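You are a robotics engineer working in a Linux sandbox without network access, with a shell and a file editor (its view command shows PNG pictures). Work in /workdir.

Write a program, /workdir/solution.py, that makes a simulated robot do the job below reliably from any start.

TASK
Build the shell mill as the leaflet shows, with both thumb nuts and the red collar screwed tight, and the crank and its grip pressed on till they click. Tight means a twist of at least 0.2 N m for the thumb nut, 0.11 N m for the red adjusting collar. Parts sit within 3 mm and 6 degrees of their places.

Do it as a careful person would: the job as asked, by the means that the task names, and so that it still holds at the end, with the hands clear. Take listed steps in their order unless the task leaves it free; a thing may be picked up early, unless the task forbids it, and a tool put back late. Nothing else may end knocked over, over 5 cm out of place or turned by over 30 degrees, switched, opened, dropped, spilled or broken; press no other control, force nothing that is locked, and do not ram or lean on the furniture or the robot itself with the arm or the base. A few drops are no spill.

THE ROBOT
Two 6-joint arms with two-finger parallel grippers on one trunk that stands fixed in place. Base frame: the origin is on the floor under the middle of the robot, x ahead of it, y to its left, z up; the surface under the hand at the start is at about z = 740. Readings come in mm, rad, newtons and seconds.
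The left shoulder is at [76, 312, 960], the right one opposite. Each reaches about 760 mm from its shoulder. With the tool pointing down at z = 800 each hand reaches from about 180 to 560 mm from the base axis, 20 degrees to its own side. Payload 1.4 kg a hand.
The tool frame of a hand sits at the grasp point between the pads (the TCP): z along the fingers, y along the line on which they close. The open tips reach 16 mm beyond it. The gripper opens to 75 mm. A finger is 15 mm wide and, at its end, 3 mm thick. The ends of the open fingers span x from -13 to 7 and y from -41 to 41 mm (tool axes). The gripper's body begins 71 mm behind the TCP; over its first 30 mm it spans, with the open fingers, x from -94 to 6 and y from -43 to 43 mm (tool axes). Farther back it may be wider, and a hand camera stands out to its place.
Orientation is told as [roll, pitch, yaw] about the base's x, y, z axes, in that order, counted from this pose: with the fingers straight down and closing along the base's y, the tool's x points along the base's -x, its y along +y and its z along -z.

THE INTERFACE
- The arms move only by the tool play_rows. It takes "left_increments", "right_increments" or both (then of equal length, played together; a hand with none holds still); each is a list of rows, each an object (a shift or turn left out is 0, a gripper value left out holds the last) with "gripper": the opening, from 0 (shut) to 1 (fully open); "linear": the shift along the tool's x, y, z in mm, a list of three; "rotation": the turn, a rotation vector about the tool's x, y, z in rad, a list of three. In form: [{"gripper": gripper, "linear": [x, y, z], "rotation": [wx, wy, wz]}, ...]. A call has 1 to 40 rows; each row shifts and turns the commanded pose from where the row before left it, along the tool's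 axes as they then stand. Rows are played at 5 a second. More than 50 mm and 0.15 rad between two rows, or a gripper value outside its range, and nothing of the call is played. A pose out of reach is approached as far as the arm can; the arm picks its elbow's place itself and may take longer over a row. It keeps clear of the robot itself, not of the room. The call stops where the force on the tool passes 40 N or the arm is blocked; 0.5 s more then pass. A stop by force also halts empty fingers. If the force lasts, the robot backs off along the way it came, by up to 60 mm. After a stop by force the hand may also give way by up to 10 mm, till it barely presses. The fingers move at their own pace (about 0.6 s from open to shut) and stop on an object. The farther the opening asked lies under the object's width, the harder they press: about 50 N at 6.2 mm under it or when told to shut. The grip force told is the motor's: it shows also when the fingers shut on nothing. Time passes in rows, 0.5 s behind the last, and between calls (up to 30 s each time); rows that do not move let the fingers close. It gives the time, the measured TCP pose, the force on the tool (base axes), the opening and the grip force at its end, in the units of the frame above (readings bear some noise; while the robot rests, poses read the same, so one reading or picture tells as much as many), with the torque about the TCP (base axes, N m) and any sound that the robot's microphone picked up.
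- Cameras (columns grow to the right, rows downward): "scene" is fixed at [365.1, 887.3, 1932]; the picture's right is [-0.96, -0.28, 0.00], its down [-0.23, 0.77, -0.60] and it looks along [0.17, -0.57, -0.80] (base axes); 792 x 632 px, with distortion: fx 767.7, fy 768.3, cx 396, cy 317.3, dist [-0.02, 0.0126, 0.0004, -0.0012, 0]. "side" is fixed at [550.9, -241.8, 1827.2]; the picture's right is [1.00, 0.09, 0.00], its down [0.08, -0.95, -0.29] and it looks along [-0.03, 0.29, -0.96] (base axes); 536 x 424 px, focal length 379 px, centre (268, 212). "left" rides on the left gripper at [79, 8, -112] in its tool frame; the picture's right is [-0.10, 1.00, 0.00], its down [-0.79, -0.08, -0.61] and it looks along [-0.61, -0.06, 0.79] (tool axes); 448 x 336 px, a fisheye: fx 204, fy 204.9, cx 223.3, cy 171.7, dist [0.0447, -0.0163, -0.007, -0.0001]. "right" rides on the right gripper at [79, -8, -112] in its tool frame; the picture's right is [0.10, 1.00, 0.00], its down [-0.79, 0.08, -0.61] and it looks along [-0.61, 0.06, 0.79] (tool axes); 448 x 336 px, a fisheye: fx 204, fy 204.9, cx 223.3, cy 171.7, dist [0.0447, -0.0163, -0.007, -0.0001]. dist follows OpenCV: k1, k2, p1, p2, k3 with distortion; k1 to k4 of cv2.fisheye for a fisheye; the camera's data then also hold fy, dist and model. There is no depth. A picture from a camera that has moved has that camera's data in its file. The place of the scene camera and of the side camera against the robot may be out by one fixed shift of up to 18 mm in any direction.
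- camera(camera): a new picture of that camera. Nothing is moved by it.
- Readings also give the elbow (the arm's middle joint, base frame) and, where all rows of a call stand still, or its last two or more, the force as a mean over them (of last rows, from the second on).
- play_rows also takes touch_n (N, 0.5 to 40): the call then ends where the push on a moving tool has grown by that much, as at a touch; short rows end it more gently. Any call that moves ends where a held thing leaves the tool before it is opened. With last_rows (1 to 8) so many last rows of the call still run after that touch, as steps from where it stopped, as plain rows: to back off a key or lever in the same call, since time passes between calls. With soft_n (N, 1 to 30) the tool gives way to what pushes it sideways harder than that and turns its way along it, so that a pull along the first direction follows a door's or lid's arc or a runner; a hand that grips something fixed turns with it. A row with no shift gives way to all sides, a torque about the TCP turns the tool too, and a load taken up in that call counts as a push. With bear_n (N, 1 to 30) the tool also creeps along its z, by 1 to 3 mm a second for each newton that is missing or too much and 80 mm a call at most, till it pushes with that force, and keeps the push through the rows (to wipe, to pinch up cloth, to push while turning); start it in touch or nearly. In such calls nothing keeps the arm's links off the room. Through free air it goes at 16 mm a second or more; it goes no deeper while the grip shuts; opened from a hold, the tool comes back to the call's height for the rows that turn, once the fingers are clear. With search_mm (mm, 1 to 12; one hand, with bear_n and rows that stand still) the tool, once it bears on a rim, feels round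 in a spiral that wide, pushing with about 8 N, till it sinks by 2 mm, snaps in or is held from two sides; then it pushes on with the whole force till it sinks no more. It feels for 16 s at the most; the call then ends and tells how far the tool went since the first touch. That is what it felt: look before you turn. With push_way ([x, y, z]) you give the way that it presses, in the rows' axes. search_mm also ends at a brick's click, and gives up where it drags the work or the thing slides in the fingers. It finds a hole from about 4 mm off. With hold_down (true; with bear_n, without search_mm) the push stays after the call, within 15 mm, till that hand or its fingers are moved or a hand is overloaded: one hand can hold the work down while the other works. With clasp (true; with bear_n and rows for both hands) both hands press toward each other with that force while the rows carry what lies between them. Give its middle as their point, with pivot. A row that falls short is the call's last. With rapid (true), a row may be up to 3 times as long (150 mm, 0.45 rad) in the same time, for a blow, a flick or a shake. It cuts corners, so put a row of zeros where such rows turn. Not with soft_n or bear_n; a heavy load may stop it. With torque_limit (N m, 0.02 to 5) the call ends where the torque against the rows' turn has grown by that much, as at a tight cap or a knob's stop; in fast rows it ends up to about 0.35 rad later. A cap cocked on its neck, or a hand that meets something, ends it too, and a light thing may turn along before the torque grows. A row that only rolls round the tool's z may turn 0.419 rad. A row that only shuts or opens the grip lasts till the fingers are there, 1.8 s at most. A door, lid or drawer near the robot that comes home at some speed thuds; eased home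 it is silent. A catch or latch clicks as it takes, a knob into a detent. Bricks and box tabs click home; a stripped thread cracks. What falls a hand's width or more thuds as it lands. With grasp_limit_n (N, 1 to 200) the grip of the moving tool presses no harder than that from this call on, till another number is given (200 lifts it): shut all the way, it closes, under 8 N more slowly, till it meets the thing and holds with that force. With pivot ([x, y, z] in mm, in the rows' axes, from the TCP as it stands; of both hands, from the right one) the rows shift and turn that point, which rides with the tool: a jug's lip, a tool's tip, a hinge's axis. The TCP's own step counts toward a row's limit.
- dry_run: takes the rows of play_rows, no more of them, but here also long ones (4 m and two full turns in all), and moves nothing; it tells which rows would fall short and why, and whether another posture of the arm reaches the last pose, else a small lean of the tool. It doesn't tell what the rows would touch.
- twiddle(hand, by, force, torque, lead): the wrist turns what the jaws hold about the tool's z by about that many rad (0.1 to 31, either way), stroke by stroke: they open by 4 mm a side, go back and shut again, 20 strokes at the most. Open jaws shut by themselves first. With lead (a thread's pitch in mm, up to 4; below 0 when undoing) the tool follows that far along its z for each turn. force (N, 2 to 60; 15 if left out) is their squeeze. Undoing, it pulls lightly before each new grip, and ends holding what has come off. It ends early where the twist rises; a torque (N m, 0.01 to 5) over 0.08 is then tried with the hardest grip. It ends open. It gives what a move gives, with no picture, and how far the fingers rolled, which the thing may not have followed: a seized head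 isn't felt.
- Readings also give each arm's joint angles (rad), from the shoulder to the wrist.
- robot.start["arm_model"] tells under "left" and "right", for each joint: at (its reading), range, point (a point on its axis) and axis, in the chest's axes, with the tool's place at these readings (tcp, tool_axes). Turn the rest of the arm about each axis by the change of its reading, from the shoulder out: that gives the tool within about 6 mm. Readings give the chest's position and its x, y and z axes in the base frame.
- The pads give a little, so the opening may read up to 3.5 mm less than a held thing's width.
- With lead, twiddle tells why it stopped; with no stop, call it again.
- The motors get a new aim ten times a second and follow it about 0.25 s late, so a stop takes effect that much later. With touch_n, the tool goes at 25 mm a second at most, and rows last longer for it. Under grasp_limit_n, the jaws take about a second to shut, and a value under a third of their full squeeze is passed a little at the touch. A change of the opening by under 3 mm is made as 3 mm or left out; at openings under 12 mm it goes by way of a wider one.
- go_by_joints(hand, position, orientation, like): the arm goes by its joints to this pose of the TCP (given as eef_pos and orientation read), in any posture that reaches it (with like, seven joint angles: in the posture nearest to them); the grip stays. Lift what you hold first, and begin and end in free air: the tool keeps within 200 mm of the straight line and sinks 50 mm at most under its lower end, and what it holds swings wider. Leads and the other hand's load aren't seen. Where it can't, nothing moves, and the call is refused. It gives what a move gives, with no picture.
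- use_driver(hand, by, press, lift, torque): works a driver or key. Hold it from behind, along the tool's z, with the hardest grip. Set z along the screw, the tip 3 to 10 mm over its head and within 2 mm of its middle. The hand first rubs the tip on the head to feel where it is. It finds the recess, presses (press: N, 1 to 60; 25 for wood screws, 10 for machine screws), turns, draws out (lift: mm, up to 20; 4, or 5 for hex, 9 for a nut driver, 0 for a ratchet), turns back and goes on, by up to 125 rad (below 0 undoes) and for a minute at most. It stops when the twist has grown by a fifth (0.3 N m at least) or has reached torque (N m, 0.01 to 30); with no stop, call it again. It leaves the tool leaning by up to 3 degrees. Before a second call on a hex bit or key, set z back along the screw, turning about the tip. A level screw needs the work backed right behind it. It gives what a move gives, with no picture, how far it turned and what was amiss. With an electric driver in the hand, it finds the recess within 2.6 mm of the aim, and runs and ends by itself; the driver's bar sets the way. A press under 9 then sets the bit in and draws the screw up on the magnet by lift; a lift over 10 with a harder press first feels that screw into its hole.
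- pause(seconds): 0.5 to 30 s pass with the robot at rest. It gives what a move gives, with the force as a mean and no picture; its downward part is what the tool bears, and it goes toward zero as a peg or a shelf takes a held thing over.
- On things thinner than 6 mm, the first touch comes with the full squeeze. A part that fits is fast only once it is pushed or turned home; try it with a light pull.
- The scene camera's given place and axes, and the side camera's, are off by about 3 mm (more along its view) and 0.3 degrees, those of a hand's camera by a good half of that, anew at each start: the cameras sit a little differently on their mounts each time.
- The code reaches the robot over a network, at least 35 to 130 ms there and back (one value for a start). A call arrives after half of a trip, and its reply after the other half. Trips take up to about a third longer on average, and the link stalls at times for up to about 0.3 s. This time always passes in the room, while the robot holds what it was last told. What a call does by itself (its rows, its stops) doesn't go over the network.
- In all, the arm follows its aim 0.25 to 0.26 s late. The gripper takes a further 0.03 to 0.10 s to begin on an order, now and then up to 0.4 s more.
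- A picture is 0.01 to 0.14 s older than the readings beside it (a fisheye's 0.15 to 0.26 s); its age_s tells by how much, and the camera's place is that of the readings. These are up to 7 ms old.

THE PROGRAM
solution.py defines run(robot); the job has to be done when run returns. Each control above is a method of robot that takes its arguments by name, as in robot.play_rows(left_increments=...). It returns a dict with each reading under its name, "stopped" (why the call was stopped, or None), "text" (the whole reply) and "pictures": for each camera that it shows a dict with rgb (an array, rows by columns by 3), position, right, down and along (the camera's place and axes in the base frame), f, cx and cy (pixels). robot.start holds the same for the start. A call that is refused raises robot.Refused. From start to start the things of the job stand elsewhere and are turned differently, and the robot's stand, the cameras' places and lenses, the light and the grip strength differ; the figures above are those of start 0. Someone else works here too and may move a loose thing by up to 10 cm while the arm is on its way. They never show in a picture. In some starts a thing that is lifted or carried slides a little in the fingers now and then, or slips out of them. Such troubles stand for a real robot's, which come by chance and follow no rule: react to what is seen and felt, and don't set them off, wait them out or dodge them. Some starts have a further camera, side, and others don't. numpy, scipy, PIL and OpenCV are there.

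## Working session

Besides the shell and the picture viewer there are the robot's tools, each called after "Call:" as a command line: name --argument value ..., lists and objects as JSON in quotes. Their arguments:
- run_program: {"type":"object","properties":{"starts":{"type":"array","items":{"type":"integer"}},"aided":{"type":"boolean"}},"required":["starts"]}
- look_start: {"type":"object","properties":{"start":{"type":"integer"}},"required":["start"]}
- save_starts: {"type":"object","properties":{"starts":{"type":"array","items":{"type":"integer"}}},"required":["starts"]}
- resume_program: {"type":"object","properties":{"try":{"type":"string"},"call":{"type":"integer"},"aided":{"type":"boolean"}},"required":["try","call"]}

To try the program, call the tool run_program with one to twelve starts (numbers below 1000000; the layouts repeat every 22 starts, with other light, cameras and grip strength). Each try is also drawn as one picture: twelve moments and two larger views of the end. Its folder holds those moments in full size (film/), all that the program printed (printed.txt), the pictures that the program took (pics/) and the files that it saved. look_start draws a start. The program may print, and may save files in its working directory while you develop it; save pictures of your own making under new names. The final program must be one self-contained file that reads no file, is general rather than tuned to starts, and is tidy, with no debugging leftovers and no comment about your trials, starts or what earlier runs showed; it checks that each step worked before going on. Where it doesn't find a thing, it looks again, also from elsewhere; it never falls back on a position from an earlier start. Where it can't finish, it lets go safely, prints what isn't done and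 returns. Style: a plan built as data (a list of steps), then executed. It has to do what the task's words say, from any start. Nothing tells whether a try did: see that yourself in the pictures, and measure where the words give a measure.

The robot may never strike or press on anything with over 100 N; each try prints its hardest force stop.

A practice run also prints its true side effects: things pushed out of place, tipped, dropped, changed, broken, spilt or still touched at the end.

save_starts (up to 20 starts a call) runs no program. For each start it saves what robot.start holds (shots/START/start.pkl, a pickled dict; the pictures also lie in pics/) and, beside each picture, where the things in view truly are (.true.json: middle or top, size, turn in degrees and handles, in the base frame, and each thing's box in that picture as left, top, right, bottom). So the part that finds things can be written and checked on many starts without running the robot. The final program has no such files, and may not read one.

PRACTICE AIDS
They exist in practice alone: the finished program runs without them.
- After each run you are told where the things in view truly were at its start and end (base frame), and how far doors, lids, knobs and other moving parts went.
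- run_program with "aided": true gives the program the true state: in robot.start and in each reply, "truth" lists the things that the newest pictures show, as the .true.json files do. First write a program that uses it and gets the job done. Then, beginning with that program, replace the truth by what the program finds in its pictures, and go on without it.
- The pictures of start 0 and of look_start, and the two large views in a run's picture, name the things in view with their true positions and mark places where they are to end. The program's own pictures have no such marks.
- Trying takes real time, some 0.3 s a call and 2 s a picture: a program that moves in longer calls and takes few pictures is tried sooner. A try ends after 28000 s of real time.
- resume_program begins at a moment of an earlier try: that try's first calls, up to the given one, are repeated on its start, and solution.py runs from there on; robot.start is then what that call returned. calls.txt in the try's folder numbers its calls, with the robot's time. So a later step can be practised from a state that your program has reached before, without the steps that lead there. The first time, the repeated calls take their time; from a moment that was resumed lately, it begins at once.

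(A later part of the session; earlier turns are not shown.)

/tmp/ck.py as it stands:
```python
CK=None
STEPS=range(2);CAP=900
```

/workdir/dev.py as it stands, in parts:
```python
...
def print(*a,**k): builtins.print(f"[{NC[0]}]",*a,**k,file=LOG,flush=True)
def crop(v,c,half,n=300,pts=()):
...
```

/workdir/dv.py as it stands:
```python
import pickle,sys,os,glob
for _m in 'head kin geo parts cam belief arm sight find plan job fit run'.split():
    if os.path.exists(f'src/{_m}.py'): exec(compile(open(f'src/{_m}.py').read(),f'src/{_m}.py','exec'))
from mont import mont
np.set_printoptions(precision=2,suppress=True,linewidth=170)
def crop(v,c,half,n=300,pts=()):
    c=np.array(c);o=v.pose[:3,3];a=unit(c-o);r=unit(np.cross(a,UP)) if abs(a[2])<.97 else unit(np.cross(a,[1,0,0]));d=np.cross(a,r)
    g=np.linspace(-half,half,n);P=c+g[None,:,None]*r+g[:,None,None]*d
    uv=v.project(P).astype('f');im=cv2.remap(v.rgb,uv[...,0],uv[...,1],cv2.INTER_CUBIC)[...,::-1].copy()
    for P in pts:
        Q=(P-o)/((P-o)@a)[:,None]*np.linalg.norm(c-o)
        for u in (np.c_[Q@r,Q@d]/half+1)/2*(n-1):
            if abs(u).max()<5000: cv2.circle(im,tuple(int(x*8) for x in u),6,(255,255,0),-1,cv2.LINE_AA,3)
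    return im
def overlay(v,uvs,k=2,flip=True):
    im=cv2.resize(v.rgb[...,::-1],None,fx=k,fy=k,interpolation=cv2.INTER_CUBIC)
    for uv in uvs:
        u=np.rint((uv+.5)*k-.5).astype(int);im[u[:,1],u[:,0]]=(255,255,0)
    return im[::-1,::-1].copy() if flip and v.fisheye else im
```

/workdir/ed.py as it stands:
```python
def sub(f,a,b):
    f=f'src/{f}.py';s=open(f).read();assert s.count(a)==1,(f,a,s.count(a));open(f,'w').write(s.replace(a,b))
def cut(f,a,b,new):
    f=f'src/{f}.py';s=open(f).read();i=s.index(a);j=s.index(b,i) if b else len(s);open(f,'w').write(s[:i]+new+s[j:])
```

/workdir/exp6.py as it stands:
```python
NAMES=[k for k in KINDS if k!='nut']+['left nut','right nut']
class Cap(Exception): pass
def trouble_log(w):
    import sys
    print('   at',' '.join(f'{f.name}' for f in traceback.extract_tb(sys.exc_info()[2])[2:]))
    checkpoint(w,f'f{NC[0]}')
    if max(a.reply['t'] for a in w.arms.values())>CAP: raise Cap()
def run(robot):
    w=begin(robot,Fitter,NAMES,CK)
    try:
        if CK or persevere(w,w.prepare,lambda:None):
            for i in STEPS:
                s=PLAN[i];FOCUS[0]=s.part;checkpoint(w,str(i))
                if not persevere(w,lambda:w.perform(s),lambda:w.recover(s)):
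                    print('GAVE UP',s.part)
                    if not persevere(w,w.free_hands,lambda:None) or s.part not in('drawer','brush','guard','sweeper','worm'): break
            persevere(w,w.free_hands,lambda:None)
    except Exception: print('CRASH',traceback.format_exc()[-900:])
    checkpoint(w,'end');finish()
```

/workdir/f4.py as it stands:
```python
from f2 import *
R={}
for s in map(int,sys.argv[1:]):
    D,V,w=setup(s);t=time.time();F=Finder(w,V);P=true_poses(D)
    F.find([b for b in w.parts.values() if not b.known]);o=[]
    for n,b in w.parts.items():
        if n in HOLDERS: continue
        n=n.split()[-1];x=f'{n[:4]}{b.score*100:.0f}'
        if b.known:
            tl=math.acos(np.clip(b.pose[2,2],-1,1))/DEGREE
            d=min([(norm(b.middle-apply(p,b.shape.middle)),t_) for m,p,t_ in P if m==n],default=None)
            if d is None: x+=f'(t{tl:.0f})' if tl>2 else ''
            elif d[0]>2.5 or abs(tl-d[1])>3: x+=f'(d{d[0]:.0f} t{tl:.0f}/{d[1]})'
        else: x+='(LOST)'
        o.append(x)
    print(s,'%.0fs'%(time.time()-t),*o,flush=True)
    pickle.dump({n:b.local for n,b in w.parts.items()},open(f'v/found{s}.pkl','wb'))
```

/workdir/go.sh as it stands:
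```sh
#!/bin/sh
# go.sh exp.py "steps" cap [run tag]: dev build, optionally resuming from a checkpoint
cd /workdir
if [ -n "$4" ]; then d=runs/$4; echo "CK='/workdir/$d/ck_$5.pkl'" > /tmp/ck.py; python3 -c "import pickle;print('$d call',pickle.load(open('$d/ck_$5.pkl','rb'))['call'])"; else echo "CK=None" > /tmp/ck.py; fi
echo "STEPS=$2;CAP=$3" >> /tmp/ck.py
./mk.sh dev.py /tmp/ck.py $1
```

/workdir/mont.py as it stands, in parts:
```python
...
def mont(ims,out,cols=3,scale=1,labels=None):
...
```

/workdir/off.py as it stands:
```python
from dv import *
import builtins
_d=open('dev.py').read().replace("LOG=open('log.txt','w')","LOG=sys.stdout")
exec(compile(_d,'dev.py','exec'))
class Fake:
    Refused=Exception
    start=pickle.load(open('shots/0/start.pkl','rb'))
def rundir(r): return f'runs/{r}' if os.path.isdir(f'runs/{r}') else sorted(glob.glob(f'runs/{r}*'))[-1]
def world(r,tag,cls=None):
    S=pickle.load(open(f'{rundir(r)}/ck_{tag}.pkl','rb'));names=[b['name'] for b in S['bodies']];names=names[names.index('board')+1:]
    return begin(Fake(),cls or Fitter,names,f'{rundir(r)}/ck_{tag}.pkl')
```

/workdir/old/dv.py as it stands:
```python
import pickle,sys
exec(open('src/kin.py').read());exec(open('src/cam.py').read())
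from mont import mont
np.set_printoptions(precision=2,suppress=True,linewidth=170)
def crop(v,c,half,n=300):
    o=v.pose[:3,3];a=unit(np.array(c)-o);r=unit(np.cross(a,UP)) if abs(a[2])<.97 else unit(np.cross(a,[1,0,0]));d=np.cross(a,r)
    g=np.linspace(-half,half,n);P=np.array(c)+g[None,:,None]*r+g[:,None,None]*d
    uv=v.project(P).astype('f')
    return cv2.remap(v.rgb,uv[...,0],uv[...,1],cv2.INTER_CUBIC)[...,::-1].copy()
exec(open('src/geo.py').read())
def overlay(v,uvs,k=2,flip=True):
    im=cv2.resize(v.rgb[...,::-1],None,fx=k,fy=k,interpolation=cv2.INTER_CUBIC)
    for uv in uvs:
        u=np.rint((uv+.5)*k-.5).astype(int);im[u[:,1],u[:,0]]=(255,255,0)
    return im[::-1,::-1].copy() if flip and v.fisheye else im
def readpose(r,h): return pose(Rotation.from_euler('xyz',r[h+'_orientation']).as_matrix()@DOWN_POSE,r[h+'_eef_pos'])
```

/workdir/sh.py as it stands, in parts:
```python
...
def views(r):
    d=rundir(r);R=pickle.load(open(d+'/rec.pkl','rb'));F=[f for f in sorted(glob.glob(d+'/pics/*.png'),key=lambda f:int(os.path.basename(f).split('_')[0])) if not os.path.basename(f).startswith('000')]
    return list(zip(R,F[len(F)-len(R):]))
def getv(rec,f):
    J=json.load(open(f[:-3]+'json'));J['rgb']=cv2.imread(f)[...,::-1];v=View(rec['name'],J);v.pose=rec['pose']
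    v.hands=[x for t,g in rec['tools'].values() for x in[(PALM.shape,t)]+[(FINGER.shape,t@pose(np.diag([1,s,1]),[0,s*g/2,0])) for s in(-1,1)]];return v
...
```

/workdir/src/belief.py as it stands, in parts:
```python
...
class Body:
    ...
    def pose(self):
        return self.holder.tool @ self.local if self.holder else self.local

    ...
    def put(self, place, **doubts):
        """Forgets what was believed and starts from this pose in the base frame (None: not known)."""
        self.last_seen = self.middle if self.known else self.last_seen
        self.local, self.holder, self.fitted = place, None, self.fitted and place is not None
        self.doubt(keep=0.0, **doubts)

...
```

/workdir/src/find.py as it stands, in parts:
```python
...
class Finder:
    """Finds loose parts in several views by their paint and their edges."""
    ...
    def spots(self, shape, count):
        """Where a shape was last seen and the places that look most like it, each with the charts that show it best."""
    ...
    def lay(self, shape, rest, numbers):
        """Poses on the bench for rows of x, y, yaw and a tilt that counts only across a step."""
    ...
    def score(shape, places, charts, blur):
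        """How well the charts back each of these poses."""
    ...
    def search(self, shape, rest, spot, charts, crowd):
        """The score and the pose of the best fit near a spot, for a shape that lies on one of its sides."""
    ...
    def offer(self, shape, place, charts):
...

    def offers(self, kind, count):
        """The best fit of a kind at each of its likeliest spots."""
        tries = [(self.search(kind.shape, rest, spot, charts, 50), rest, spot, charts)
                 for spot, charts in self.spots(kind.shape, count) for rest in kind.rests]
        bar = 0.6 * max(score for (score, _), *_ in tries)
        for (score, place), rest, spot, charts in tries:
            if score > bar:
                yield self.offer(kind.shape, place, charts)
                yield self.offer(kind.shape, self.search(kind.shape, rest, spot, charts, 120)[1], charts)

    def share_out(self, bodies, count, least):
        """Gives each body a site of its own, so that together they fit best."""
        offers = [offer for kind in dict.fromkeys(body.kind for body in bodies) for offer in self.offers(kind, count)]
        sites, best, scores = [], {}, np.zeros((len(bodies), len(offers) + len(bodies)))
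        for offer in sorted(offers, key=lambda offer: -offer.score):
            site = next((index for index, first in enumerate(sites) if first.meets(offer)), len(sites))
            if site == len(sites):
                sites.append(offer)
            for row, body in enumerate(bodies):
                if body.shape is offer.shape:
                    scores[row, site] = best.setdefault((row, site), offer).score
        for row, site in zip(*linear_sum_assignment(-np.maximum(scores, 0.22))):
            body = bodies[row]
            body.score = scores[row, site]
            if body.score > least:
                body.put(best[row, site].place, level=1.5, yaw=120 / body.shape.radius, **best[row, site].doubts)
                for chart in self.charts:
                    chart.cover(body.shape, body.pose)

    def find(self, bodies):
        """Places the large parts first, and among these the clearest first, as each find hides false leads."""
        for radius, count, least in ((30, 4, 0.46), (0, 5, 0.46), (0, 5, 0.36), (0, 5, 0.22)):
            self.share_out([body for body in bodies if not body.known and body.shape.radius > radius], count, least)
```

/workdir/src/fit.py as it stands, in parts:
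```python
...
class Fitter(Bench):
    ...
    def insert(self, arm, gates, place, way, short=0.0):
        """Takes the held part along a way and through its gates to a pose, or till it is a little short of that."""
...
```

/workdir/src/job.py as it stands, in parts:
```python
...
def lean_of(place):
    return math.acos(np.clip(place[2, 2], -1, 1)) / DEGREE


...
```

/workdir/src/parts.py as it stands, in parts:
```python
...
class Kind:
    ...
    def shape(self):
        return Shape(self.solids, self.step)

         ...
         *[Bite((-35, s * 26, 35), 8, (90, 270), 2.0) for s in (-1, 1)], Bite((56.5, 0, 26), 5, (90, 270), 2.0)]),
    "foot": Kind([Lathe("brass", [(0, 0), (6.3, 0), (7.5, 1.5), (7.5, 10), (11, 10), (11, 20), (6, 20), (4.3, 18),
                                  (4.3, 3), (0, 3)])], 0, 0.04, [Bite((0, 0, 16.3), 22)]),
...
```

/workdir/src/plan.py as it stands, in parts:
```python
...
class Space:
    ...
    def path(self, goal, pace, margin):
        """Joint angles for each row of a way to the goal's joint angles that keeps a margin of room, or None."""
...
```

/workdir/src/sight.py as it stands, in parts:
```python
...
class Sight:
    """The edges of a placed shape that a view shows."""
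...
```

View /workdir/v/a.jpg

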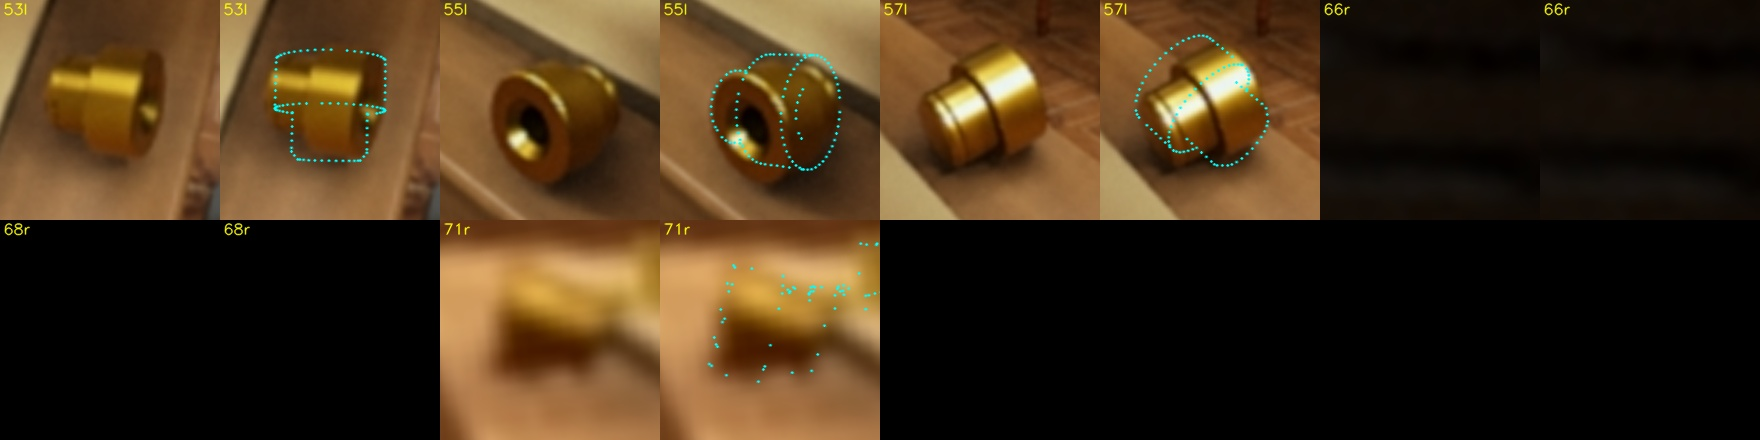

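```bash
cd /workdir && sed -n '60,114p' src/cam.py; cat > /tmp/q.py <<'E'
import sys;sys.path.insert(0,'/workdir')
from off import *
import sh
w=world('029_start18','0');b=w.parts['foot'];P=b.pose;mid=b.middle;b.put(None)
V=[sh.getv(rec,f) for rec,f in sh.views('029_start18') if rec['call'] in (53,55,57)]
F=Finder(w,V);S=b.shape;print([lean_of(r) for r in b.kind.rests])
ims=[]
for rest in b.kind.rests:
    out=[]
    for yaw in np.radians(np.arange(0,360,20)):
        N=np.array([[mid[0]+dx,mid[1]+dy,yaw,0] for dx in np.arange(-4,4.1,1) for dy in np.arange(-4,4.1,1)])
        pl=F.lay(S,rest,N);sc=[F.score(S,pl,F.charts,bl) for bl in (5.0,2.5,1.2)]
        o=F.offer(S,pl[sc[1].argmax()],F.charts);out.append([s.max() for s in sc]+[o.score]);ims.append((o.score,o.place))
        if abs(rest[2,2])>.9: break
    print(np.array(out).T)
pl=max(ims,key=lambda a:a[0])[1];print(lean_of(pl))
mont([crop(v,mid,20,300,[Sight(v,S,pl).points]) for v in V],'v/a.jpg',3,1,['a']*3)
E
python3 /tmp/q.py
```

```text
    def shows(self, uv, margin=3.0):
        inside = np.all((uv > margin) & (uv < np.array(self.rgb.shape[1::-1]) - 1 - margin), -1)
        return inside & (norm(uv - self.centre) < 221 - margin) if self.fisheye else inside

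    @cached_property
    def gradient(self):
        smooth = cv2.GaussianBlur(self.rgb.astype(np.float32), (0, 0), 0.6)
        smooth *= 150.0 / np.percentile(smooth[::4, ::4].mean(-1), 80)
        return [cv2.Scharr(smooth, cv2.CV_32F, 1 - k, k, scale=1 / 32) for k in (0, 1)]

    @property
    def edges(self):
        """The direction and the strength of the colour's change at each pixel."""
        gx, gy = self.gradient
        xx, yy, xy = (np.einsum("ijk,ijk->ij", a, b) for a, b in ((gx, gx), (gy, gy), (gx, gy)))
        return 0.5 * np.arctan2(2 * xy, xx - yy), np.sqrt(xx + yy)

    @cached_property
    def edge_maps(self):
        """For each blur and each of eight directions: how near a matching edge is, less the local clutter."""
        angle, strength = self.edges
        thin = cv2.Canny((10 * strength * np.cos(angle)).astype(np.int16),
                         (10 * strength * np.sin(angle)).astype(np.int16), 60, 110, L2gradient=True) > 0
        weight = thin * np.minimum(strength / 22.0, 1.0)
        maps = {blur: [] for blur in BLURS}
        for k in range(8):
            layer = (weight * np.clip(3.2 * np.cos(2 * angle - k * math.pi / 4) - 1.7, 0, 1)).astype(np.float32)
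            for blur in BLURS:
                near = np.minimum(cv2.GaussianBlur(layer, (0, 0), blur) * (2.5 * blur), 1.0)
                maps[blur].append(near - 0.7 * cv2.blur(near, (int(4 * blur) * 2 + 9,) * 2))
        return {blur: (np.array(layers) * 125).astype(np.int8) for blur, layers in maps.items()}

    def edge_score(self, uv, normals, blur):
        """How well picture edges back each of these edge points, for any number of placings."""
        maps = self.edge_maps[blur]
        _, rows, columns = maps.shape
        layer = np.rint(np.arctan2(normals[..., 1], normals[..., 0]) * 8 / math.pi).astype(np.int32) % 8
        u = np.clip(uv[..., 0] + 0.5, 0, columns - 1).astype(np.int32)
        v = np.clip(uv[..., 1] + 0.5, 0, rows - 1).astype(np.int32)
        return maps.ravel()[(layer * rows + v) * columns + u] / np.float32(125)

    def edge_marks(self, uv, normals, reach):
        """Offsets and weights of the picture's edges that cross each point's normal."""
        steps = np.arange(-reach, reach + 0.1, 0.5)
        line = (uv[:, None] + steps[:, None] * normals[:, None]).astype(np.float32)
        gx, gy = (cv2.remap(g, line[..., 0], line[..., 1], cv2.INTER_CUBIC) for g in self.gradient)
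        nx, ny = normals[:, 0, None, None], normals[:, 1, None, None]
        across, along = np.linalg.norm(gx * nx + gy * ny, axis=-1), np.linalg.norm(gy * nx - gx * ny, axis=-1)
        before, here, after = across[:, :-2], across[:, 1:-1], across[:, 2:]
        peak = (here > before) & (here >= after) & (here > 1.8 * along[:, 1:-1])
        offsets = steps[1:-1] + 0.25 * (after - before) / np.maximum(2 * here - before - after, 1e-6)
        order = np.argsort(-here * peak, axis=1)[:, :4]
        weights = peak * np.clip((here - 5.0) / 15.0, 0, 1)
        return np.take_along_axis(offsets * peak, order, 1), np.take_along_axis(weights, order, 1)

[71] [0.0, 180.0, 66.85947408400344]
[71] [[0.31]
 [0.21]
 [0.13]
 [0.17]]
[71] [[0.33]
 [0.22]
 [0.12]
 [0.12]]
[71] [[0.29 0.33 0.31 0.33 0.35 0.32 0.32 0.3  0.33 0.38 0.33 0.31 0.32 0.31 0.32 0.31 0.3  0.26]
 [0.19 0.21 0.18 0.18 0.23 0.19 0.19 0.18 0.2  0.26 0.2  0.19 0.23 0.18 0.19 0.22 0.19 0.17]
 [0.11 0.12 0.09 0.09 0.13 0.11 0.11 0.1  0.12 0.17 0.11 0.1  0.14 0.09 0.11 0.15 0.12 0.1 ]
 [0.14 0.16 0.13 0.11 0.18 0.16 0.16 0.14 0.2  0.32 0.15 0.13 0.16 0.14 0.15 0.16 0.13 0.11]]
[71] 76.35678395452473
```

View /workdir/v/a.jpg

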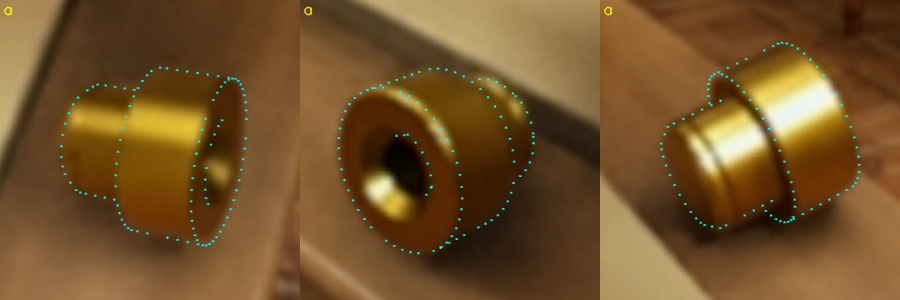

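```bash
cd /workdir && cat > /tmp/e.py <<'E'
import sys;sys.path.insert(0,'/workdir')
from ed import *
cut('find','    def offers(self','    def share_out','''    def offers(self, kind, count, rounds):
        """The best fits of a kind at each of its likeliest spots."""
        tries = [(self.search(kind.shape, rest, spot, charts, 50), rest, spot, charts)
                 for spot, charts in self.spots(kind.shape, count) for rest in kind.rests]
        bar = 0.6 * max(score for (score, _), *_ in tries)
        for (score, place), rest, spot, charts in tries:
            if score > bar:
                yield self.offer(kind.shape, place, charts)
                for _ in range(rounds):
                    yield self.offer(kind.shape, self.search(kind.shape, rest, spot, charts, 120)[1], charts)

''')
sub('find','def share_out(self, bodies, count, least):','def share_out(self, bodies, count, rounds, least):')
sub('find','self.offers(kind, count)]','self.offers(kind, count, rounds)]')
cut('find','        for radius, count, least in',None,'''        for radius, *thoroughness in ((30, 4, 1, 0.46), (0, 5, 1, 0.46), (0, 5, 2, 0.36), (0, 4, 5, 0.22)):
            self.share_out([body for body in bodies if not body.known and body.shape.radius > radius], *thoroughness)
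''')
sub('parts','(6.3, 0), (7.5, 1.5), (7.5, 10)','(6.5, 0), (7.7, 1.2), (7.7, 10)')
E
python3 /tmp/e.py; python3 f4.py 18 16; sed -i "s/('drawer','brush','guard','sweeper','worm')/('drawer','brush','guard','sweeper','worm','top')/" exp6.py; ./go.sh exp6.py "range(20)" 2800
```

```text
18 13s draw58 foot32(d3 t81/77) swee47 cone50 worm59 hous75 ring47 hopp65 guar75 brid70 top61 coll82 cran62 grip57 nut79 nut79
16 18s draw51 foot59 swee51 cone61 worm54 hous65 ring46 hopp61 guar67 brid63(d3 t5/0) top60 coll81 cran63 grip32(t89) nut76 nut28
```

Call:
run_program --starts '[3,9,10,11,15,16,18,21]' --aided true

```text
start 3: the program ran to its end; ended at 1833 s after 1157 calls; force stops 0; side effects: none; picture: runs/030_start3/film.png
truly, at the start (base frame, mm): meal drawer middle [597.0, -183.0, 771.0], turned 144.0 degrees; brass foot bush middle [681.0, -45.0, 750.0], turned 58.0 degrees; mill spindle middle [580.0, 145.0, 822.0], turned -90.0 degrees; orange sweeper middle [333.0, -221.0, 755.0], turned 150.0 degrees; cone burr middle [371.0, 216.0, 761.0], turned -115.0 degrees; feed worm middle [472.0, -288.0, 761.0], turned 113.0 degrees; burr housing middle [578.0, 252.0, 765.0], turned 82.0 degrees; ring burr middle [375.0, -310.0, 762.0], turned 4.0 degrees; green hopper middle [590.0, -359.0, 769.0], turned 136.0 degrees; finger guard middle [332.0, 318.0, 756.0], turned -29.0 degrees; mill bridge middle [485.0, 262.0, 759.0], turned 92.0 degrees; white top bush middle [513.0, 160.0, 760.0], turned 6.0 degrees; burr brush middle [540.0, 370.0, 794.0], turned -90.0 degrees; thumb nut middle [394.0, -66.0, 756.0], turned -89.0 degrees; thumb nut middle [311.0, 4.0, 749.0], turned 18.0 degrees; red adjusting collar middle [467.0, 424.0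, 760.0], turned 8.0 degrees
truly, at the end (base frame, mm): meal drawer middle [534.0, 0.0, 779.0], turned -91.0 degrees; brass foot bush middle [555.0, 0.0, 817.0], turned 108.0 degrees; mill spindle middle [555.0, -1.0, 884.0], turned -114.0 degrees; orange sweeper middle [555.0, 0.0, 837.0], turned 88.0 degrees; cone burr middle [555.0, 0.0, 855.0], turned -171.0 degrees; feed worm middle [556.0, -1.0, 879.0], turned 145.0 degrees; burr housing middle [555.0, -1.0, 833.0], turned 90.0 degrees; ring burr middle [555.0, -1.0, 856.0], turned 58.0 degrees; green hopper middle [555.0, 1.0, 889.0], turned -90.0 degrees; finger guard middle [555.0, -1.0, 899.0], turned -99.0 degrees; mill bridge middle [555.0, -1.0, 919.0], turned 90.0 degrees; white top bush middle [555.0, -1.0, 926.0], turned -23.0 degrees; burr brush middle [483.0, -74.0, 802.0], turned -91.0 degrees; thumb nut middle [555.0, 58.0, 926.0], turned -35.0 degrees; thumb nut middle [555.0, -58.0, 926.0], turned 154.0 degrees; red adjusting collar middle [555.0, -1.0, 932.0], turned -47.0 degrees

start 9: the program ran to its end; ended at 2198 s after 1343 calls; force stops 0; side effects: none; picture: runs/030_start9/film.png
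truly, at the start (base frame, mm): meal drawer middle [500.0, -230.0, 771.0], turned -90.0 degrees; brass foot bush middle [307.0, 42.0, 759.0], turned -75.0 degrees; mill spindle middle [530.0, 95.0, 822.0], turned -90.0 degrees; orange sweeper middle [256.0, -166.0, 746.0], turned 91.0 degrees; cone burr middle [263.0, 155.0, 759.0], turned 39.0 degrees; feed worm middle [436.0, -385.0, 761.0], turned 111.0 degrees; burr housing middle [562.0, 369.0, 765.0], turned 105.0 degrees; ring burr middle [390.0, -315.0, 762.0], turned -69.0 degrees; green hopper middle [314.0, -474.0, 769.0], turned 86.0 degrees; finger guard middle [348.0, 218.0, 756.0], turned -20.0 degrees; mill bridge middle [512.0, 173.0, 759.0], turned -17.0 degrees; white top bush middle [302.0, 1.0, 760.0], turned -73.0 degrees; burr brush middle [490.0, 320.0, 794.0], turned -90.0 degrees; thumb nut middle [621.0, -125.0, 747.0], turned -75.0 degrees; thumb nut middle [370.0, -102.0, 756.0], turned -179.0 degrees; red adjusting collar middle [382.0, 401.0, 757.0], turned 136.0 degrees
truly, at the end (base frame, mm): meal drawer middle [483.0, -50.0, 779.0], turned -90.0 degrees; brass foot bush middle [505.0, -50.0, 817.0], turned -143.0 degrees; mill spindle middle [505.0, -51.0, 883.0], turned -103.0 degrees; orange sweeper middle [505.0, -50.0, 837.0], turned -92.0 degrees; cone burr middle [505.0, -51.0, 855.0], turned -116.0 degrees; feed worm middle [505.0, -51.0, 879.0], turned 143.0 degrees; burr housing middle [505.0, -50.0, 833.0], turned 90.0 degrees; ring burr middle [505.0, -51.0, 856.0], turned -102.0 degrees; green hopper middle [505.0, -50.0, 889.0], turned -90.0 degrees; finger guard middle [505.0, -51.0, 899.0], turned -36.0 degrees; mill bridge middle [505.0, -51.0, 919.0], turned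 -90.0 degrees; white top bush middle [505.0, -51.0, 926.0], turned -69.0 degrees; burr brush middle [432.0, -124.0, 802.0], turned -91.0 degrees; thumb nut middle [505.0, 8.0, 926.0], turned 171.0 degrees; thumb nut middle [505.0, -108.0, 926.0], turned 148.0 degrees; red adjusting collar middle [505.0, -51.0, 932.0], turned 67.0 degrees

start 10: the program ran to its end; ended at 1268 s after 780 calls; force stops 0; side effects: none; picture: runs/030_start10/film.png
truly, at the start (base frame, mm): meal drawer middle [500.0, -130.0, 771.0], turned -90.0 degrees; brass foot bush middle [376.0, -12.0, 759.0], turned 48.0 degrees; mill spindle middle [530.0, 195.0, 822.0], turned -90.0 degrees; orange sweeper middle [589.0, -135.0, 755.0], turned -100.0 degrees; cone burr middle [522.0, 506.0, 757.0], turned 34.0 degrees; feed worm middle [545.0, -301.0, 761.0], turned -77.0 degrees; burr housing middle [540.0, 310.0, 765.0], turned -90.0 degrees; ring burr middle [309.0, -242.0, 762.0], turned -167.0 degrees; green hopper middle [442.0, -326.0, 769.0], turned -98.0 degrees; finger guard middle [298.0, 380.0, 756.0], turned -23.0 degrees; mill bridge middle [455.0, 310.0, 759.0], turned -90.0 degrees; white top bush middle [338.0, 244.0, 760.0], turned -34.0 degrees; burr brush middle [490.0, 420.0, 794.0], turned -90.0 degrees; thumb nut middle [632.0, 45.0, 747.0], turned 125.0 degrees; thumb nut middle [262.0, 19.0, 751.0], turned -107.0 degrees; red adjusting collar middle [381.0, 460.0, 760.0], turned 76.0 degrees
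truly, at the end (base frame, mm): meal drawer middle [478.0, 101.0, 779.0], turned -104.0 degrees; brass foot bush middle [499.0, 95.0, 817.0], turned 30.0 degrees; mill spindle middle [498.0, 95.0, 883.0], turned -149.0 degrees; orange sweeper middle [498.0, 95.0, 837.0], turned -122.0 degrees; cone burr middle [498.0, 95.0, 855.0], turned -82.0 degrees; feed worm middle [498.0, 96.0, 879.0], turned -71.0 degrees; burr housing middle [498.0, 95.0, 833.0], turned -103.0 degrees; ring burr middle [498.0, 95.0, 856.0], turned -125.0 degrees; green hopper middle [499.0, 95.0, 889.0], turned -104.0 degrees; finger guard middle [498.0, 96.0, 899.0], turned -58.0 degrees; mill bridge middle [611.0, -54.0, 755.0], turned -159.0 degrees; white top bush middle [338.0, 244.0, 760.0], turned -34.0 degrees; burr brush middle [490.0, 420.0, 794.0], turned -90.0 degrees; thumb nut middle [634.0, -107.0, 747.0], turned 128.0 degrees; thumb nut middle [262.0, 19.0, 751.0], turned -107.0 degrees; red adjusting collar middle [381.0, 460.0, 760.0], turned 76.0 degrees

start 11: the program ran to its end; ended at 1840 s after 1136 calls; force stops 0; side effects: none; picture: runs/030_start11/film.png
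truly, at the start (base frame, mm): meal drawer middle [536.0, -277.0, 771.0], turned -111.0 degrees; brass foot bush middle [601.0, 33.0, 750.0], turned -172.0 degrees; mill spindle middle [530.0, 45.0, 822.0], turned -90.0 degrees; orange sweeper middle [334.0, -212.0, 755.0], turned -5.0 degrees; cone burr middle [262.0, 99.0, 758.0], turned 77.0 degrees; feed worm middle [299.0, -284.0, 761.0], turned -139.0 degrees; burr housing middle [572.0, 320.0, 765.0], turned 77.0 degrees; ring burr middle [273.0, -412.0, 762.0], turned 61.0 degrees; green hopper middle [499.0, -405.0, 769.0], turned 176.0 degrees; finger guard middle [389.0, 140.0, 756.0], turned -67.0 degrees; mill bridge middle [548.0, 135.0, 759.0], turned -137.0 degrees; white top bush middle [444.0, 71.0, 760.0], turned -87.0 degrees; burr brush middle [490.0, 270.0, 794.0], turned -90.0 degrees; thumb nut middle [293.0, 44.0, 756.0], turned 89.0 degrees; thumb nut middle [262.0, -134.0, 751.0], turned -113.0 degrees; red adjusting collar middle [344.0, 315.0, 760.0], turned 40.0 degrees
truly, at the end (base frame, mm): meal drawer middle [484.0, -100.0, 779.0], turned -90.0 degrees; brass foot bush middle [505.0, -100.0, 817.0], turned -158.0 degrees; mill spindle middle [506.0, -101.0, 883.0], turned -92.0 degrees; orange sweeper middle [505.0, -100.0, 837.0], turned 90.0 degrees; cone burr middle [505.0, -100.0, 855.0], turned -71.0 degrees; feed worm middle [506.0, -101.0, 879.0], turned -108.0 degrees; burr housing middle [505.0, -100.0, 833.0], turned 90.0 degrees; ring burr middle [506.0, -100.0, 856.0], turned 154.0 degrees; green hopper middle [505.0, -100.0, 889.0], turned -90.0 degrees; finger guard middle [506.0, -101.0, 899.0], turned -92.0 degrees; mill bridge middle [506.0, -101.0, 919.0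], turned -90.0 degrees; white top bush middle [506.0, -101.0, 926.0], turned -102.0 degrees; burr brush middle [432.0, -174.0, 802.0], turned -80.0 degrees; thumb nut middle [506.0, -42.0, 926.0], turned 131.0 degrees; thumb nut middle [505.0, -158.0, 926.0], turned 45.0 degrees; red adjusting collar middle [506.0, -101.0, 932.0], turned 43.0 degrees

start 15: the program ran to its end; ended at 2147 s after 1319 calls; force stops 0; side effects: none; picture: runs/030_start15/film.png
truly, at the start (base frame, mm): meal drawer middle [550.0, -230.0, 771.0], turned -90.0 degrees; brass foot bush middle [395.0, -99.0, 759.0], turned 163.0 degrees; mill spindle middle [580.0, 95.0, 822.0], turned -90.0 degrees; orange sweeper middle [652.0, -301.0, 752.0], turned 6.0 degrees; cone burr middle [476.0, 389.0, 761.0], turned 26.0 degrees; feed worm middle [415.0, -180.0, 761.0], turned 138.0 degrees; burr housing middle [558.0, 209.0, 765.0], turned 83.0 degrees; ring burr middle [459.0, -391.0, 762.0], turned 4.0 degrees; green hopper middle [580.0, -499.0, 767.0], turned 169.0 degrees; finger guard middle [571.0, 374.0, 756.0], turned 94.0 degrees; mill bridge middle [356.0, 271.0, 759.0], turned 52.0 degrees; white top bush middle [305.0, -74.0, 751.0], turned -176.0 degrees; burr brush middle [540.0, 320.0, 794.0], turned -90.0 degrees; thumb nut middle [478.0, 88.0, 756.0], turned -142.0 degrees; thumb nut middle [330.0, 14.0, 756.0], turned 85.0 degrees; red adjusting collar middle [470.0, 255.0, 760.0], turned -13.0 degrees
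truly, at the end (base frame, mm): meal drawer middle [534.0, -50.0, 779.0], turned -90.0 degrees; brass foot bush middle [555.0, -51.0, 817.0], turned -146.0 degrees; mill spindle middle [555.0, -51.0, 883.0], turned -107.0 degrees; orange sweeper middle [555.0, -51.0, 837.0], turned 77.0 degrees; cone burr middle [555.0, -51.0, 855.0], turned 7.0 degrees; feed worm middle [555.0, -51.0, 879.0], turned 123.0 degrees; burr housing middle [555.0, -50.0, 833.0], turned 90.0 degrees; ring burr middle [556.0, -50.0, 856.0], turned 18.0 degrees; green hopper middle [555.0, -50.0, 889.0], turned -91.0 degrees; finger guard middle [555.0, -51.0, 899.0], turned 87.0 degrees; mill bridge middle [555.0, -51.0, 919.0], turned 90.0 degrees; white top bush middle [555.0, -51.0, 926.0], turned -168.0 degrees; burr brush middle [482.0, -124.0, 802.0], turned -91.0 degrees; thumb nut middle [555.0, 8.0, 926.0], turned -130.0 degrees; thumb nut middle [555.0, -108.0, 926.0], turned -52.0 degrees; red adjusting collar middle [555.0, -51.0, 932.0], turned -43.0 degrees

start 16: the program ran to its end; ended at 1454 s after 823 calls; force stops 0; side effects: none; picture: runs/030_start16/film.png
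truly, at the start (base frame, mm): meal drawer middle [575.0, -224.0, 771.0], turned -4.0 degrees; brass foot bush middle [567.0, 89.0, 759.0], turned 43.0 degrees; mill spindle middle [530.0, 95.0, 822.0], turned -90.0 degrees; orange sweeper middle [301.0, -322.0, 755.0], turned 94.0 degrees; cone burr middle [460.0, 197.0, 761.0], turned -138.0 degrees; feed worm middle [437.0, -346.0, 761.0], turned -136.0 degrees; burr housing middle [540.0, 210.0, 765.0], turned -90.0 degrees; ring burr middle [305.0, -425.0, 762.0], turned -174.0 degrees; green hopper middle [544.0, -407.0, 769.0], turned 135.0 degrees; finger guard middle [329.0, 234.0, 756.0], turned 10.0 degrees; mill bridge middle [429.0, 386.0, 759.0], turned -18.0 degrees; white top bush middle [467.0, 95.0, 760.0], turned 59.0 degrees; burr brush middle [490.0, 320.0, 794.0], turned -90.0 degrees; thumb nut middle [368.0, 23.0, 756.0], turned 54.0 degrees; thumb nut middle [256.0, 10.0, 753.0], turned -86.0 degrees; red adjusting collar middle [571.0, 323.0, 760.0], turned 41.0 degrees
truly, at the end (base frame, mm): meal drawer middle [485.0, -49.0, 779.0], turned -90.0 degrees; brass foot bush middle [506.0, -50.0, 817.0], turned 159.0 degrees; mill spindle middle [506.0, -50.0, 883.0], turned -91.0 degrees; orange sweeper middle [506.0, -50.0, 837.0], turned 89.0 degrees; cone burr middle [506.0, -50.0, 855.0], turned -178.0 degrees; feed worm middle [506.0, -50.0, 879.0], turned -109.0 degrees; burr housing middle [505.0, -50.0, 833.0], turned -90.0 degrees; ring burr middle [505.0, -51.0, 856.0], turned -90.0 degrees; green hopper middle [505.0, -49.0, 889.0], turned -90.0 degrees; finger guard middle [506.0, -50.0, 899.0], turned -35.0 degrees; mill bridge middle [506.0, -50.0, 919.0], turned -90.0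 degrees; white top bush middle [506.0, -50.0, 926.0], turned 36.0 degrees; burr brush middle [490.0, 320.0, 794.0], turned -90.0 degrees; thumb nut middle [506.0, 8.0, 926.0], turned 40.0 degrees; thumb nut middle [256.0, 10.0, 753.0], turned -86.0 degrees; red adjusting collar middle [571.0, 323.0, 760.0], turned 41.0 degrees

start 18: the program ran to its end; ended at 2142 s after 1274 calls; force stops 0; side effects: none; picture: runs/030_start18/film.png
truly, at the start (base frame, mm): meal drawer middle [589.0, -192.0, 771.0], turned 94.0 degrees; brass foot bush middle [301.0, 152.0, 750.0], turned -97.0 degrees; mill spindle middle [580.0, 145.0, 822.0], turned -90.0 degrees; orange sweeper middle [359.0, -268.0, 755.0], turned 17.0 degrees; cone burr middle [451.0, 434.0, 761.0], turned -151.0 degrees; feed worm middle [306.0, -263.0, 752.0], turned 173.0 degrees; burr housing middle [615.0, 333.0, 765.0], turned 110.0 degrees; ring burr middle [364.0, -398.0, 762.0], turned 156.0 degrees; green hopper middle [528.0, -406.0, 769.0], turned -66.0 degrees; finger guard middle [338.0, 245.0, 756.0], turned -108.0 degrees; mill bridge middle [505.0, 260.0, 759.0], turned -90.0 degrees; white top bush middle [668.0, 3.0, 751.0], turned 67.0 degrees; burr brush middle [540.0, 370.0, 794.0], turned -90.0 degrees; thumb nut middle [357.0, -37.0, 756.0], turned 111.0 degrees; thumb nut middle [410.0, -17.0, 756.0], turned -41.0 degrees; red adjusting collar middle [604.0, 208.0, 760.0], turned -88.0 degrees
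truly, at the end (base frame, mm): meal drawer middle [534.0, 1.0, 779.0], turned -90.0 degrees; brass foot bush middle [555.0, 0.0, 817.0], turned 67.0 degrees; mill spindle middle [555.0, 0.0, 883.0], turned -108.0 degrees; orange sweeper middle [555.0, 0.0, 837.0], turned 91.0 degrees; cone burr middle [555.0, 0.0, 855.0], turned 169.0 degrees; feed worm middle [555.0, -1.0, 879.0], turned -156.0 degrees; burr housing middle [555.0, 0.0, 833.0], turned 90.0 degrees; ring burr middle [555.0, 0.0, 856.0], turned -150.0 degrees; green hopper middle [556.0, 0.0, 889.0], turned 90.0 degrees; finger guard middle [555.0, -1.0, 899.0], turned -149.0 degrees; mill bridge middle [556.0, 0.0, 919.0], turned -90.0 degrees; white top bush middle [555.0, -1.0, 926.0], turned 84.0 degrees; burr brush middle [482.0, -74.0, 802.0], turned -100.0 degrees; thumb nut middle [555.0, 58.0, 926.0], turned 137.0 degrees; thumb nut middle [555.0, -58.0, 926.0], turned -131.0 degrees; red adjusting collar middle [556.0, 0.0, 932.0], turned -119.0 degrees

start 21: the program ran to its end; ended at 1975 s after 1217 calls; force stops 0; side effects: none; picture: runs/030_start21/film.png
truly, at the start (base frame, mm): meal drawer middle [616.0, -127.0, 771.0], turned 124.0 degrees; brass foot bush middle [655.0, 47.0, 750.0], turned -91.0 degrees; mill spindle middle [580.0, 195.0, 822.0], turned -90.0 degrees; orange sweeper middle [360.0, -115.0, 755.0], turned -40.0 degrees; cone burr middle [458.0, 248.0, 761.0], turned 92.0 degrees; feed worm middle [400.0, -318.0, 761.0], turned 156.0 degrees; burr housing middle [590.0, 310.0, 765.0], turned -90.0 degrees; ring burr middle [315.0, -262.0, 761.0], turned 51.0 degrees; green hopper middle [599.0, -338.0, 769.0], turned -142.0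 degrees; finger guard middle [500.0, 358.0, 756.0], turned 103.0 degrees; mill bridge middle [466.0, 502.0, 757.0], turned 30.0 degrees; white top bush middle [423.0, -9.0, 760.0], turned 74.0 degrees; burr brush middle [540.0, 420.0, 794.0], turned -90.0 degrees; thumb nut middle [402.0, 141.0, 756.0], turned -84.0 degrees; thumb nut middle [326.0, 215.0, 756.0], turned 153.0 degrees; red adjusting collar middle [314.0, 297.0, 758.0], turned 87.0 degrees
truly, at the end (base frame, mm): meal drawer middle [534.0, 49.0, 779.0], turned -90.0 degrees; brass foot bush middle [555.0, 50.0, 817.0], turned -72.0 degrees; mill spindle middle [555.0, 50.0, 883.0], turned -107.0 degrees; orange sweeper middle [555.0, 50.0, 837.0], turned -82.0 degrees; cone burr middle [555.0, 50.0, 855.0], turned 106.0 degrees; feed worm middle [555.0, 50.0, 879.0], turned 152.0 degrees; burr housing middle [556.0, 50.0, 833.0], turned -90.0 degrees; ring burr middle [556.0, 50.0, 856.0], turned 145.0 degrees; green hopper middle [556.0, 50.0, 889.0], turned -90.0 degrees; finger guard middle [555.0, 49.0, 899.0], turned 92.0 degrees; mill bridge middle [556.0, 50.0, 919.0], turned -90.0 degrees; white top bush middle [556.0, 49.0, 926.0], turned 82.0 degrees; burr brush middle [482.0, -24.0, 802.0], turned -91.0 degrees; thumb nut middle [555.0, 108.0, 926.0], turned -78.0 degrees; thumb nut middle [555.0, -8.0, 926.0], turned 46.0 degrees; red adjusting collar middle [556.0, 50.0, 932.0], turned -8.0 degrees
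```

```bash
cd /workdir; cat > q.sh <<'E'
#!/bin/sh
# q.sh run: setbacks of all starts
for d in runs/$1_*; do echo "== $d"; grep -E "Setback|   at |GAVE|CRASH|STOPPED|TEXT|Error" $d/log.txt | sed -e 's/; the commanded pose.*//' -e 's/Setback: //' | awk '/   at /{sub(/.*   at (perform )?/,"");printf " @%s",$0;next}{printf "\n%s",$0}' | cut -c1-170 | uniq -f1 -c | sed 's/^ *1 //;s/^ *//' | grep -v '^$'; done
E
chmod +x q.sh; ./q.sh 030
```

```text
== runs/030_start10
[541] STOPPED stopped in row 14 (left hand): the held thing left the tool
[541] stopped in row 14 (left hand): the held thing left the tool @lower bring fetch confirm seek overview view travel arrive follow
2 [602] the bridge doesn't go on @lower bring insert pass_gate
[742] the bridge doesn't sit in its place @lower leave check_seat
4 [770] no grasp brings the bridge to its place @lower bring fetch fm first_move
[779] GAVE UP bridge
== runs/030_start11
[907] STOPPED stopped in row 5 (right hand): the held thing left the tool
[907] stopped in row 5 (right hand): the held thing left the tool @screw run_down turns_freely swing follow
2 [1054] TEXT heard: snap
== runs/030_start15
[1057] the right hand can't reach that far @press lower bring insert advance steer glide arrive follow
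[1151] TEXT heard: snap
8 [1200] no grasp brings the grip to its place @press lower bring fetch fm first_move
[1316] GAVE UP grip
== runs/030_start16
[160] the foot has been moved @lower bring fetch take reach_for
[460] the ring doesn't go on @lower bring insert pass_gate
[769] TEXT left hand out of reach, approached as far as the arm can: row 30 (row 30: the arm would meet the robot's body; short by 14.0 mm and 0.07 rad)
[769] left hand out of reach, approached as far as the arm can: row 30 (row 30: the arm would meet the robot's body; short by 14.0 mm and 0.07 rad) @screw lower bring fet
[776] TEXT left hand out of reach, approached as far as the arm can: row 29 (row 29: the arm would meet the robot's body; short by 7.0 mm and 0.035 rad)
[776] left hand out of reach, approached as far as the arm can: row 29 (row 29: the arm would meet the robot's body; short by 7.0 mm and 0.035 rad) @screw lower bring fet
[783] TEXT left hand out of reach, approached as far as the arm can: row 29 (row 29: the arm would meet the robot's body; short by 3.0 mm and 0.017 rad)
[783] left hand out of reach, approached as far as the arm can: row 29 (row 29: the arm would meet the robot's body; short by 3.0 mm and 0.017 rad) @screw lower bring fet
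[790] TEXT left hand out of reach, approached as far as the arm can: row 29 (row 29: the arm would meet the robot's body; short by 6.0 mm and 0.035 rad)
[790] left hand out of reach, approached as far as the arm can: row 29 (row 29: the arm would meet the robot's body; short by 6.0 mm and 0.035 rad) @screw lower bring fet
[796] TEXT right hand out of reach, approached as far as the arm can: row 14 (row 14: the arm would meet the robot's body; short by 3.0 mm and 0.087 rad)
[796] right hand out of reach, approached as far as the arm can: row 14 (row 14: the arm would meet the robot's body; short by 3.0 mm and 0.087 rad) @screw lower bring fe
[805] TEXT left hand out of reach, approached as far as the arm can: row 27 (row 27: the arm would meet the robot's body; short by 5.0 mm and 0.017 rad)
[805] left hand out of reach, approached as far as the arm can: row 27 (row 27: the arm would meet the robot's body; short by 5.0 mm and 0.017 rad) @screw lower bring fet
[812] TEXT left hand out of reach, approached as far as the arm can: row 28 (row 28: the arm would meet the robot's body; short by 13.0 mm and 0.07 rad)
[812] left hand out of reach, approached as far as the arm can: row 28 (row 28: the arm would meet the robot's body; short by 13.0 mm and 0.07 rad) @screw lower bring fet
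[818] TEXT right hand out of reach, approached as far as the arm can: row 30 (row 30: the arm would meet the robot's body; short by 3.0 mm and 0.087 rad)
[818] right hand out of reach, approached as far as the arm can: row 30 (row 30: the arm would meet the robot's body; short by 3.0 mm and 0.087 rad) @screw lower bring fe
[818] GAVE UP right nut
== runs/030_start18
[342] the sweeper doesn't go on @lower bring insert pass_gate
2 [1176] TEXT heard: snap
== runs/030_start21
[489] STOPPED stopped in row 7 (left hand): the held thing left the tool
[490] the ring has slipped out of the jaws @lower bring insert carry travel arrive follow check_hold
2 [1128] TEXT heard: snap
== runs/030_start3
[555] TEXT left hand out of reach, approached as far as the arm can: row 1 (row 1: the arm can't take that pose from this posture; short by 0.0 mm and 0.052 rad)
2 [1064] TEXT heard: snap
== runs/030_start9
[82] the drawer has been moved @slide bring fetch take reach_for
[859] STOPPED stopped in row 5 (right hand): the held thing left the tool
[859] stopped in row 5 (right hand): the held thing left the tool @screw run_down turns_freely swing follow
[874] STOPPED stopped in row 3 (right hand): the held thing left the tool
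[874] stopped in row 3 (right hand): the held thing left the tool @screw run_down turns_freely swing follow
[890] STOPPED stopped in row 5 (right hand): the held thing left the tool
[890] stopped in row 5 (right hand): the held thing left the tool @screw run_down turns_freely swing follow
[904] STOPPED stopped in row 5 (right hand): the held thing left the tool
[904] stopped in row 5 (right hand): the held thing left the tool @screw run_down turns_freely swing follow
[918] STOPPED stopped in row 5 (right hand): the held thing left the tool
[918] stopped in row 5 (right hand): the held thing left the tool @screw run_down turns_freely swing follow
[934] STOPPED stopped in row 5 (right hand): the held thing left the tool
[934] stopped in row 5 (right hand): the held thing left the tool @screw run_down turns_freely swing follow
[1026] STOPPED stopped in row 5 (left hand): the held thing left the tool
[1026] stopped in row 5 (left hand): the held thing left the tool @screw run_down turns_freely swing follow
[1047] STOPPED stopped in row 5 (left hand): the held thing left the tool
[1047] stopped in row 5 (left hand): the held thing left the tool @screw run_down turns_freely swing follow
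[1062] STOPPED stopped in row 5 (left hand): the held thing left the tool
[1062] stopped in row 5 (left hand): the held thing left the tool @screw run_down turns_freely swing follow
[1076] STOPPED stopped in row 5 (left hand): the held thing left the tool
[1076] stopped in row 5 (left hand): the held thing left the tool @screw run_down turns_freely swing follow
2 [1246] TEXT heard: snap
```

```bash
cd /workdir && awk -F'[][]' '$2>=505 && $2<=580' runs/030_start10/log.txt | cut -c1-150; python3 sh.py 030_start10 526-552 0; python3 -c "
import cv2;i=cv2.imread('v/a.jpg');cv2.imwrite('v/a.jpg',cv2.resize(i,None,fx=.75,fy=.75,interpolation=cv2.INTER_AREA))"
```

```text
[505]   gap 14.4 16 52.9
[507]   track 0.53 slid 0.2 0.2
[512]   track 0.47 slid 0.2 0.3
[512]   guide 0.40 [  0.58  -1.53 207.31]
[515]   track 0.45 slid 0.2 0.1
[515]   guide 0.36 [  0.3   -1.46 207.29]
[515]   gate miss [ 1.48 -1.82  7.16] [-0.57 -0.31  0.07]
[519]   track 0.44 slid 0.0 0.2
[519]   guide 0.33 [  1.03  -0.26 207.3 ]
[519]   gate miss [ 0.26 -2.22  4.9 ] [-0.25  0.12  0.04]
[523]   track 0.46 slid 0.1 0.1
[523]   guide 0.38 [  0.62  -0.73 207.29]
[523]   gate miss [2.51 0.06 6.68] [-0.04 -0.07 -0.01]
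[527]   track 0.43 slid 0.1 0.0
[527]   guide 0.40 [  0.82  -1.09 207.33]
[527]   gate miss [0.7  0.94 6.49] [-0.02 -0.29  0.12]
[528]   sink [-0.52 -0.21  0.45] [-0.19 -0.09 -0.11]
[532]   sink [ 0.39 -0.47 -0.84] [-0.08 -0.23  0.05]
[532]   lowered [  0.39  -0.47 142.66] short 0.0
[536]   seated [  0.71  -0.38 144.83] [-0.35  0.35 -0.41] 0.52
[537] CHECKPOINT 11 t 902.2 cpu 62
[540]   confirm bridge 0.05
[541] STOPPED stopped in row 14 (left hand): the held thing left the tool; the commanded pose is now the measured one
[541] Setback: stopped in row 14 (left hand): the held thing left the tool; the commanded pose is now the measured one
[541]    at perform lower bring fetch confirm seek overview view travel arrive follow
[541] CHECKPOINT f541 t 911.0 cpu 62
[546] found bridge:0.71
[548]   confirm bridge 0.64
[548]   route bridge cost 2.6 n 1 checked 2
[548]   move left (0, 0, 18.5) from [-50. 261.  10.] h-60 p35 to [  0.   0. 160.] h-60 p35 short 0.0 cpu 0.4
[551]   hover 0.49
[553]   hover 0.45
[554]   grasp miss [-0.29 -0.5   0.78]
[555]   gap 24.3 24 52.7
[557]   track 0.38 slid 0.5 0.7
[561]   track 0.47 slid 0.5 0.3
[561]   guide 0.10 [ -2.14   2.66 207.28]
[564]   track 0.47 slid 0.5 0.1
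[564]   guide 0.15 [ -2.32   2.42 207.28]
[564]   gate miss [ 1.74 -1.51  4.08] [ 0.12 -0.05 -0.07]
[565]   sink [ 2.86 -1.35  8.16] [-0.56 -1.28  0.05]
[569]   track 0.49 slid 0.2 0.2
[569]   guide 0.15 [ -2.22   2.71 207.29]
[569]   gate miss [ 1.13 -0.49  5.58] [ 0.14 -0.23  0.12]
[570]   sink [ 2.94 -0.48  7.97] [-0.37 -1.33  0.2 ]
[574]   track 0.48 slid 0.0 0.2
[574]   guide 0.16 [ -2.06   2.23 207.28]
[574]   gate miss [0.25 0.13 5.7 ] [ 0.13 -0.05  0.08]
[575]   sink [ 2.5  -0.85  8.47] [-0.43 -1.11  0.09]
[579]   track 0.48 slid 0.3 0.1
[579]   guide 0.17 [ -1.91   2.18 207.29]
[579]   gate miss [1.47 0.18 5.78] [ 0.23 -0.16  0.21]
[580]   sink [ 2.73 -0.96  7.73] [-0.43 -1.34 -0.01]
```

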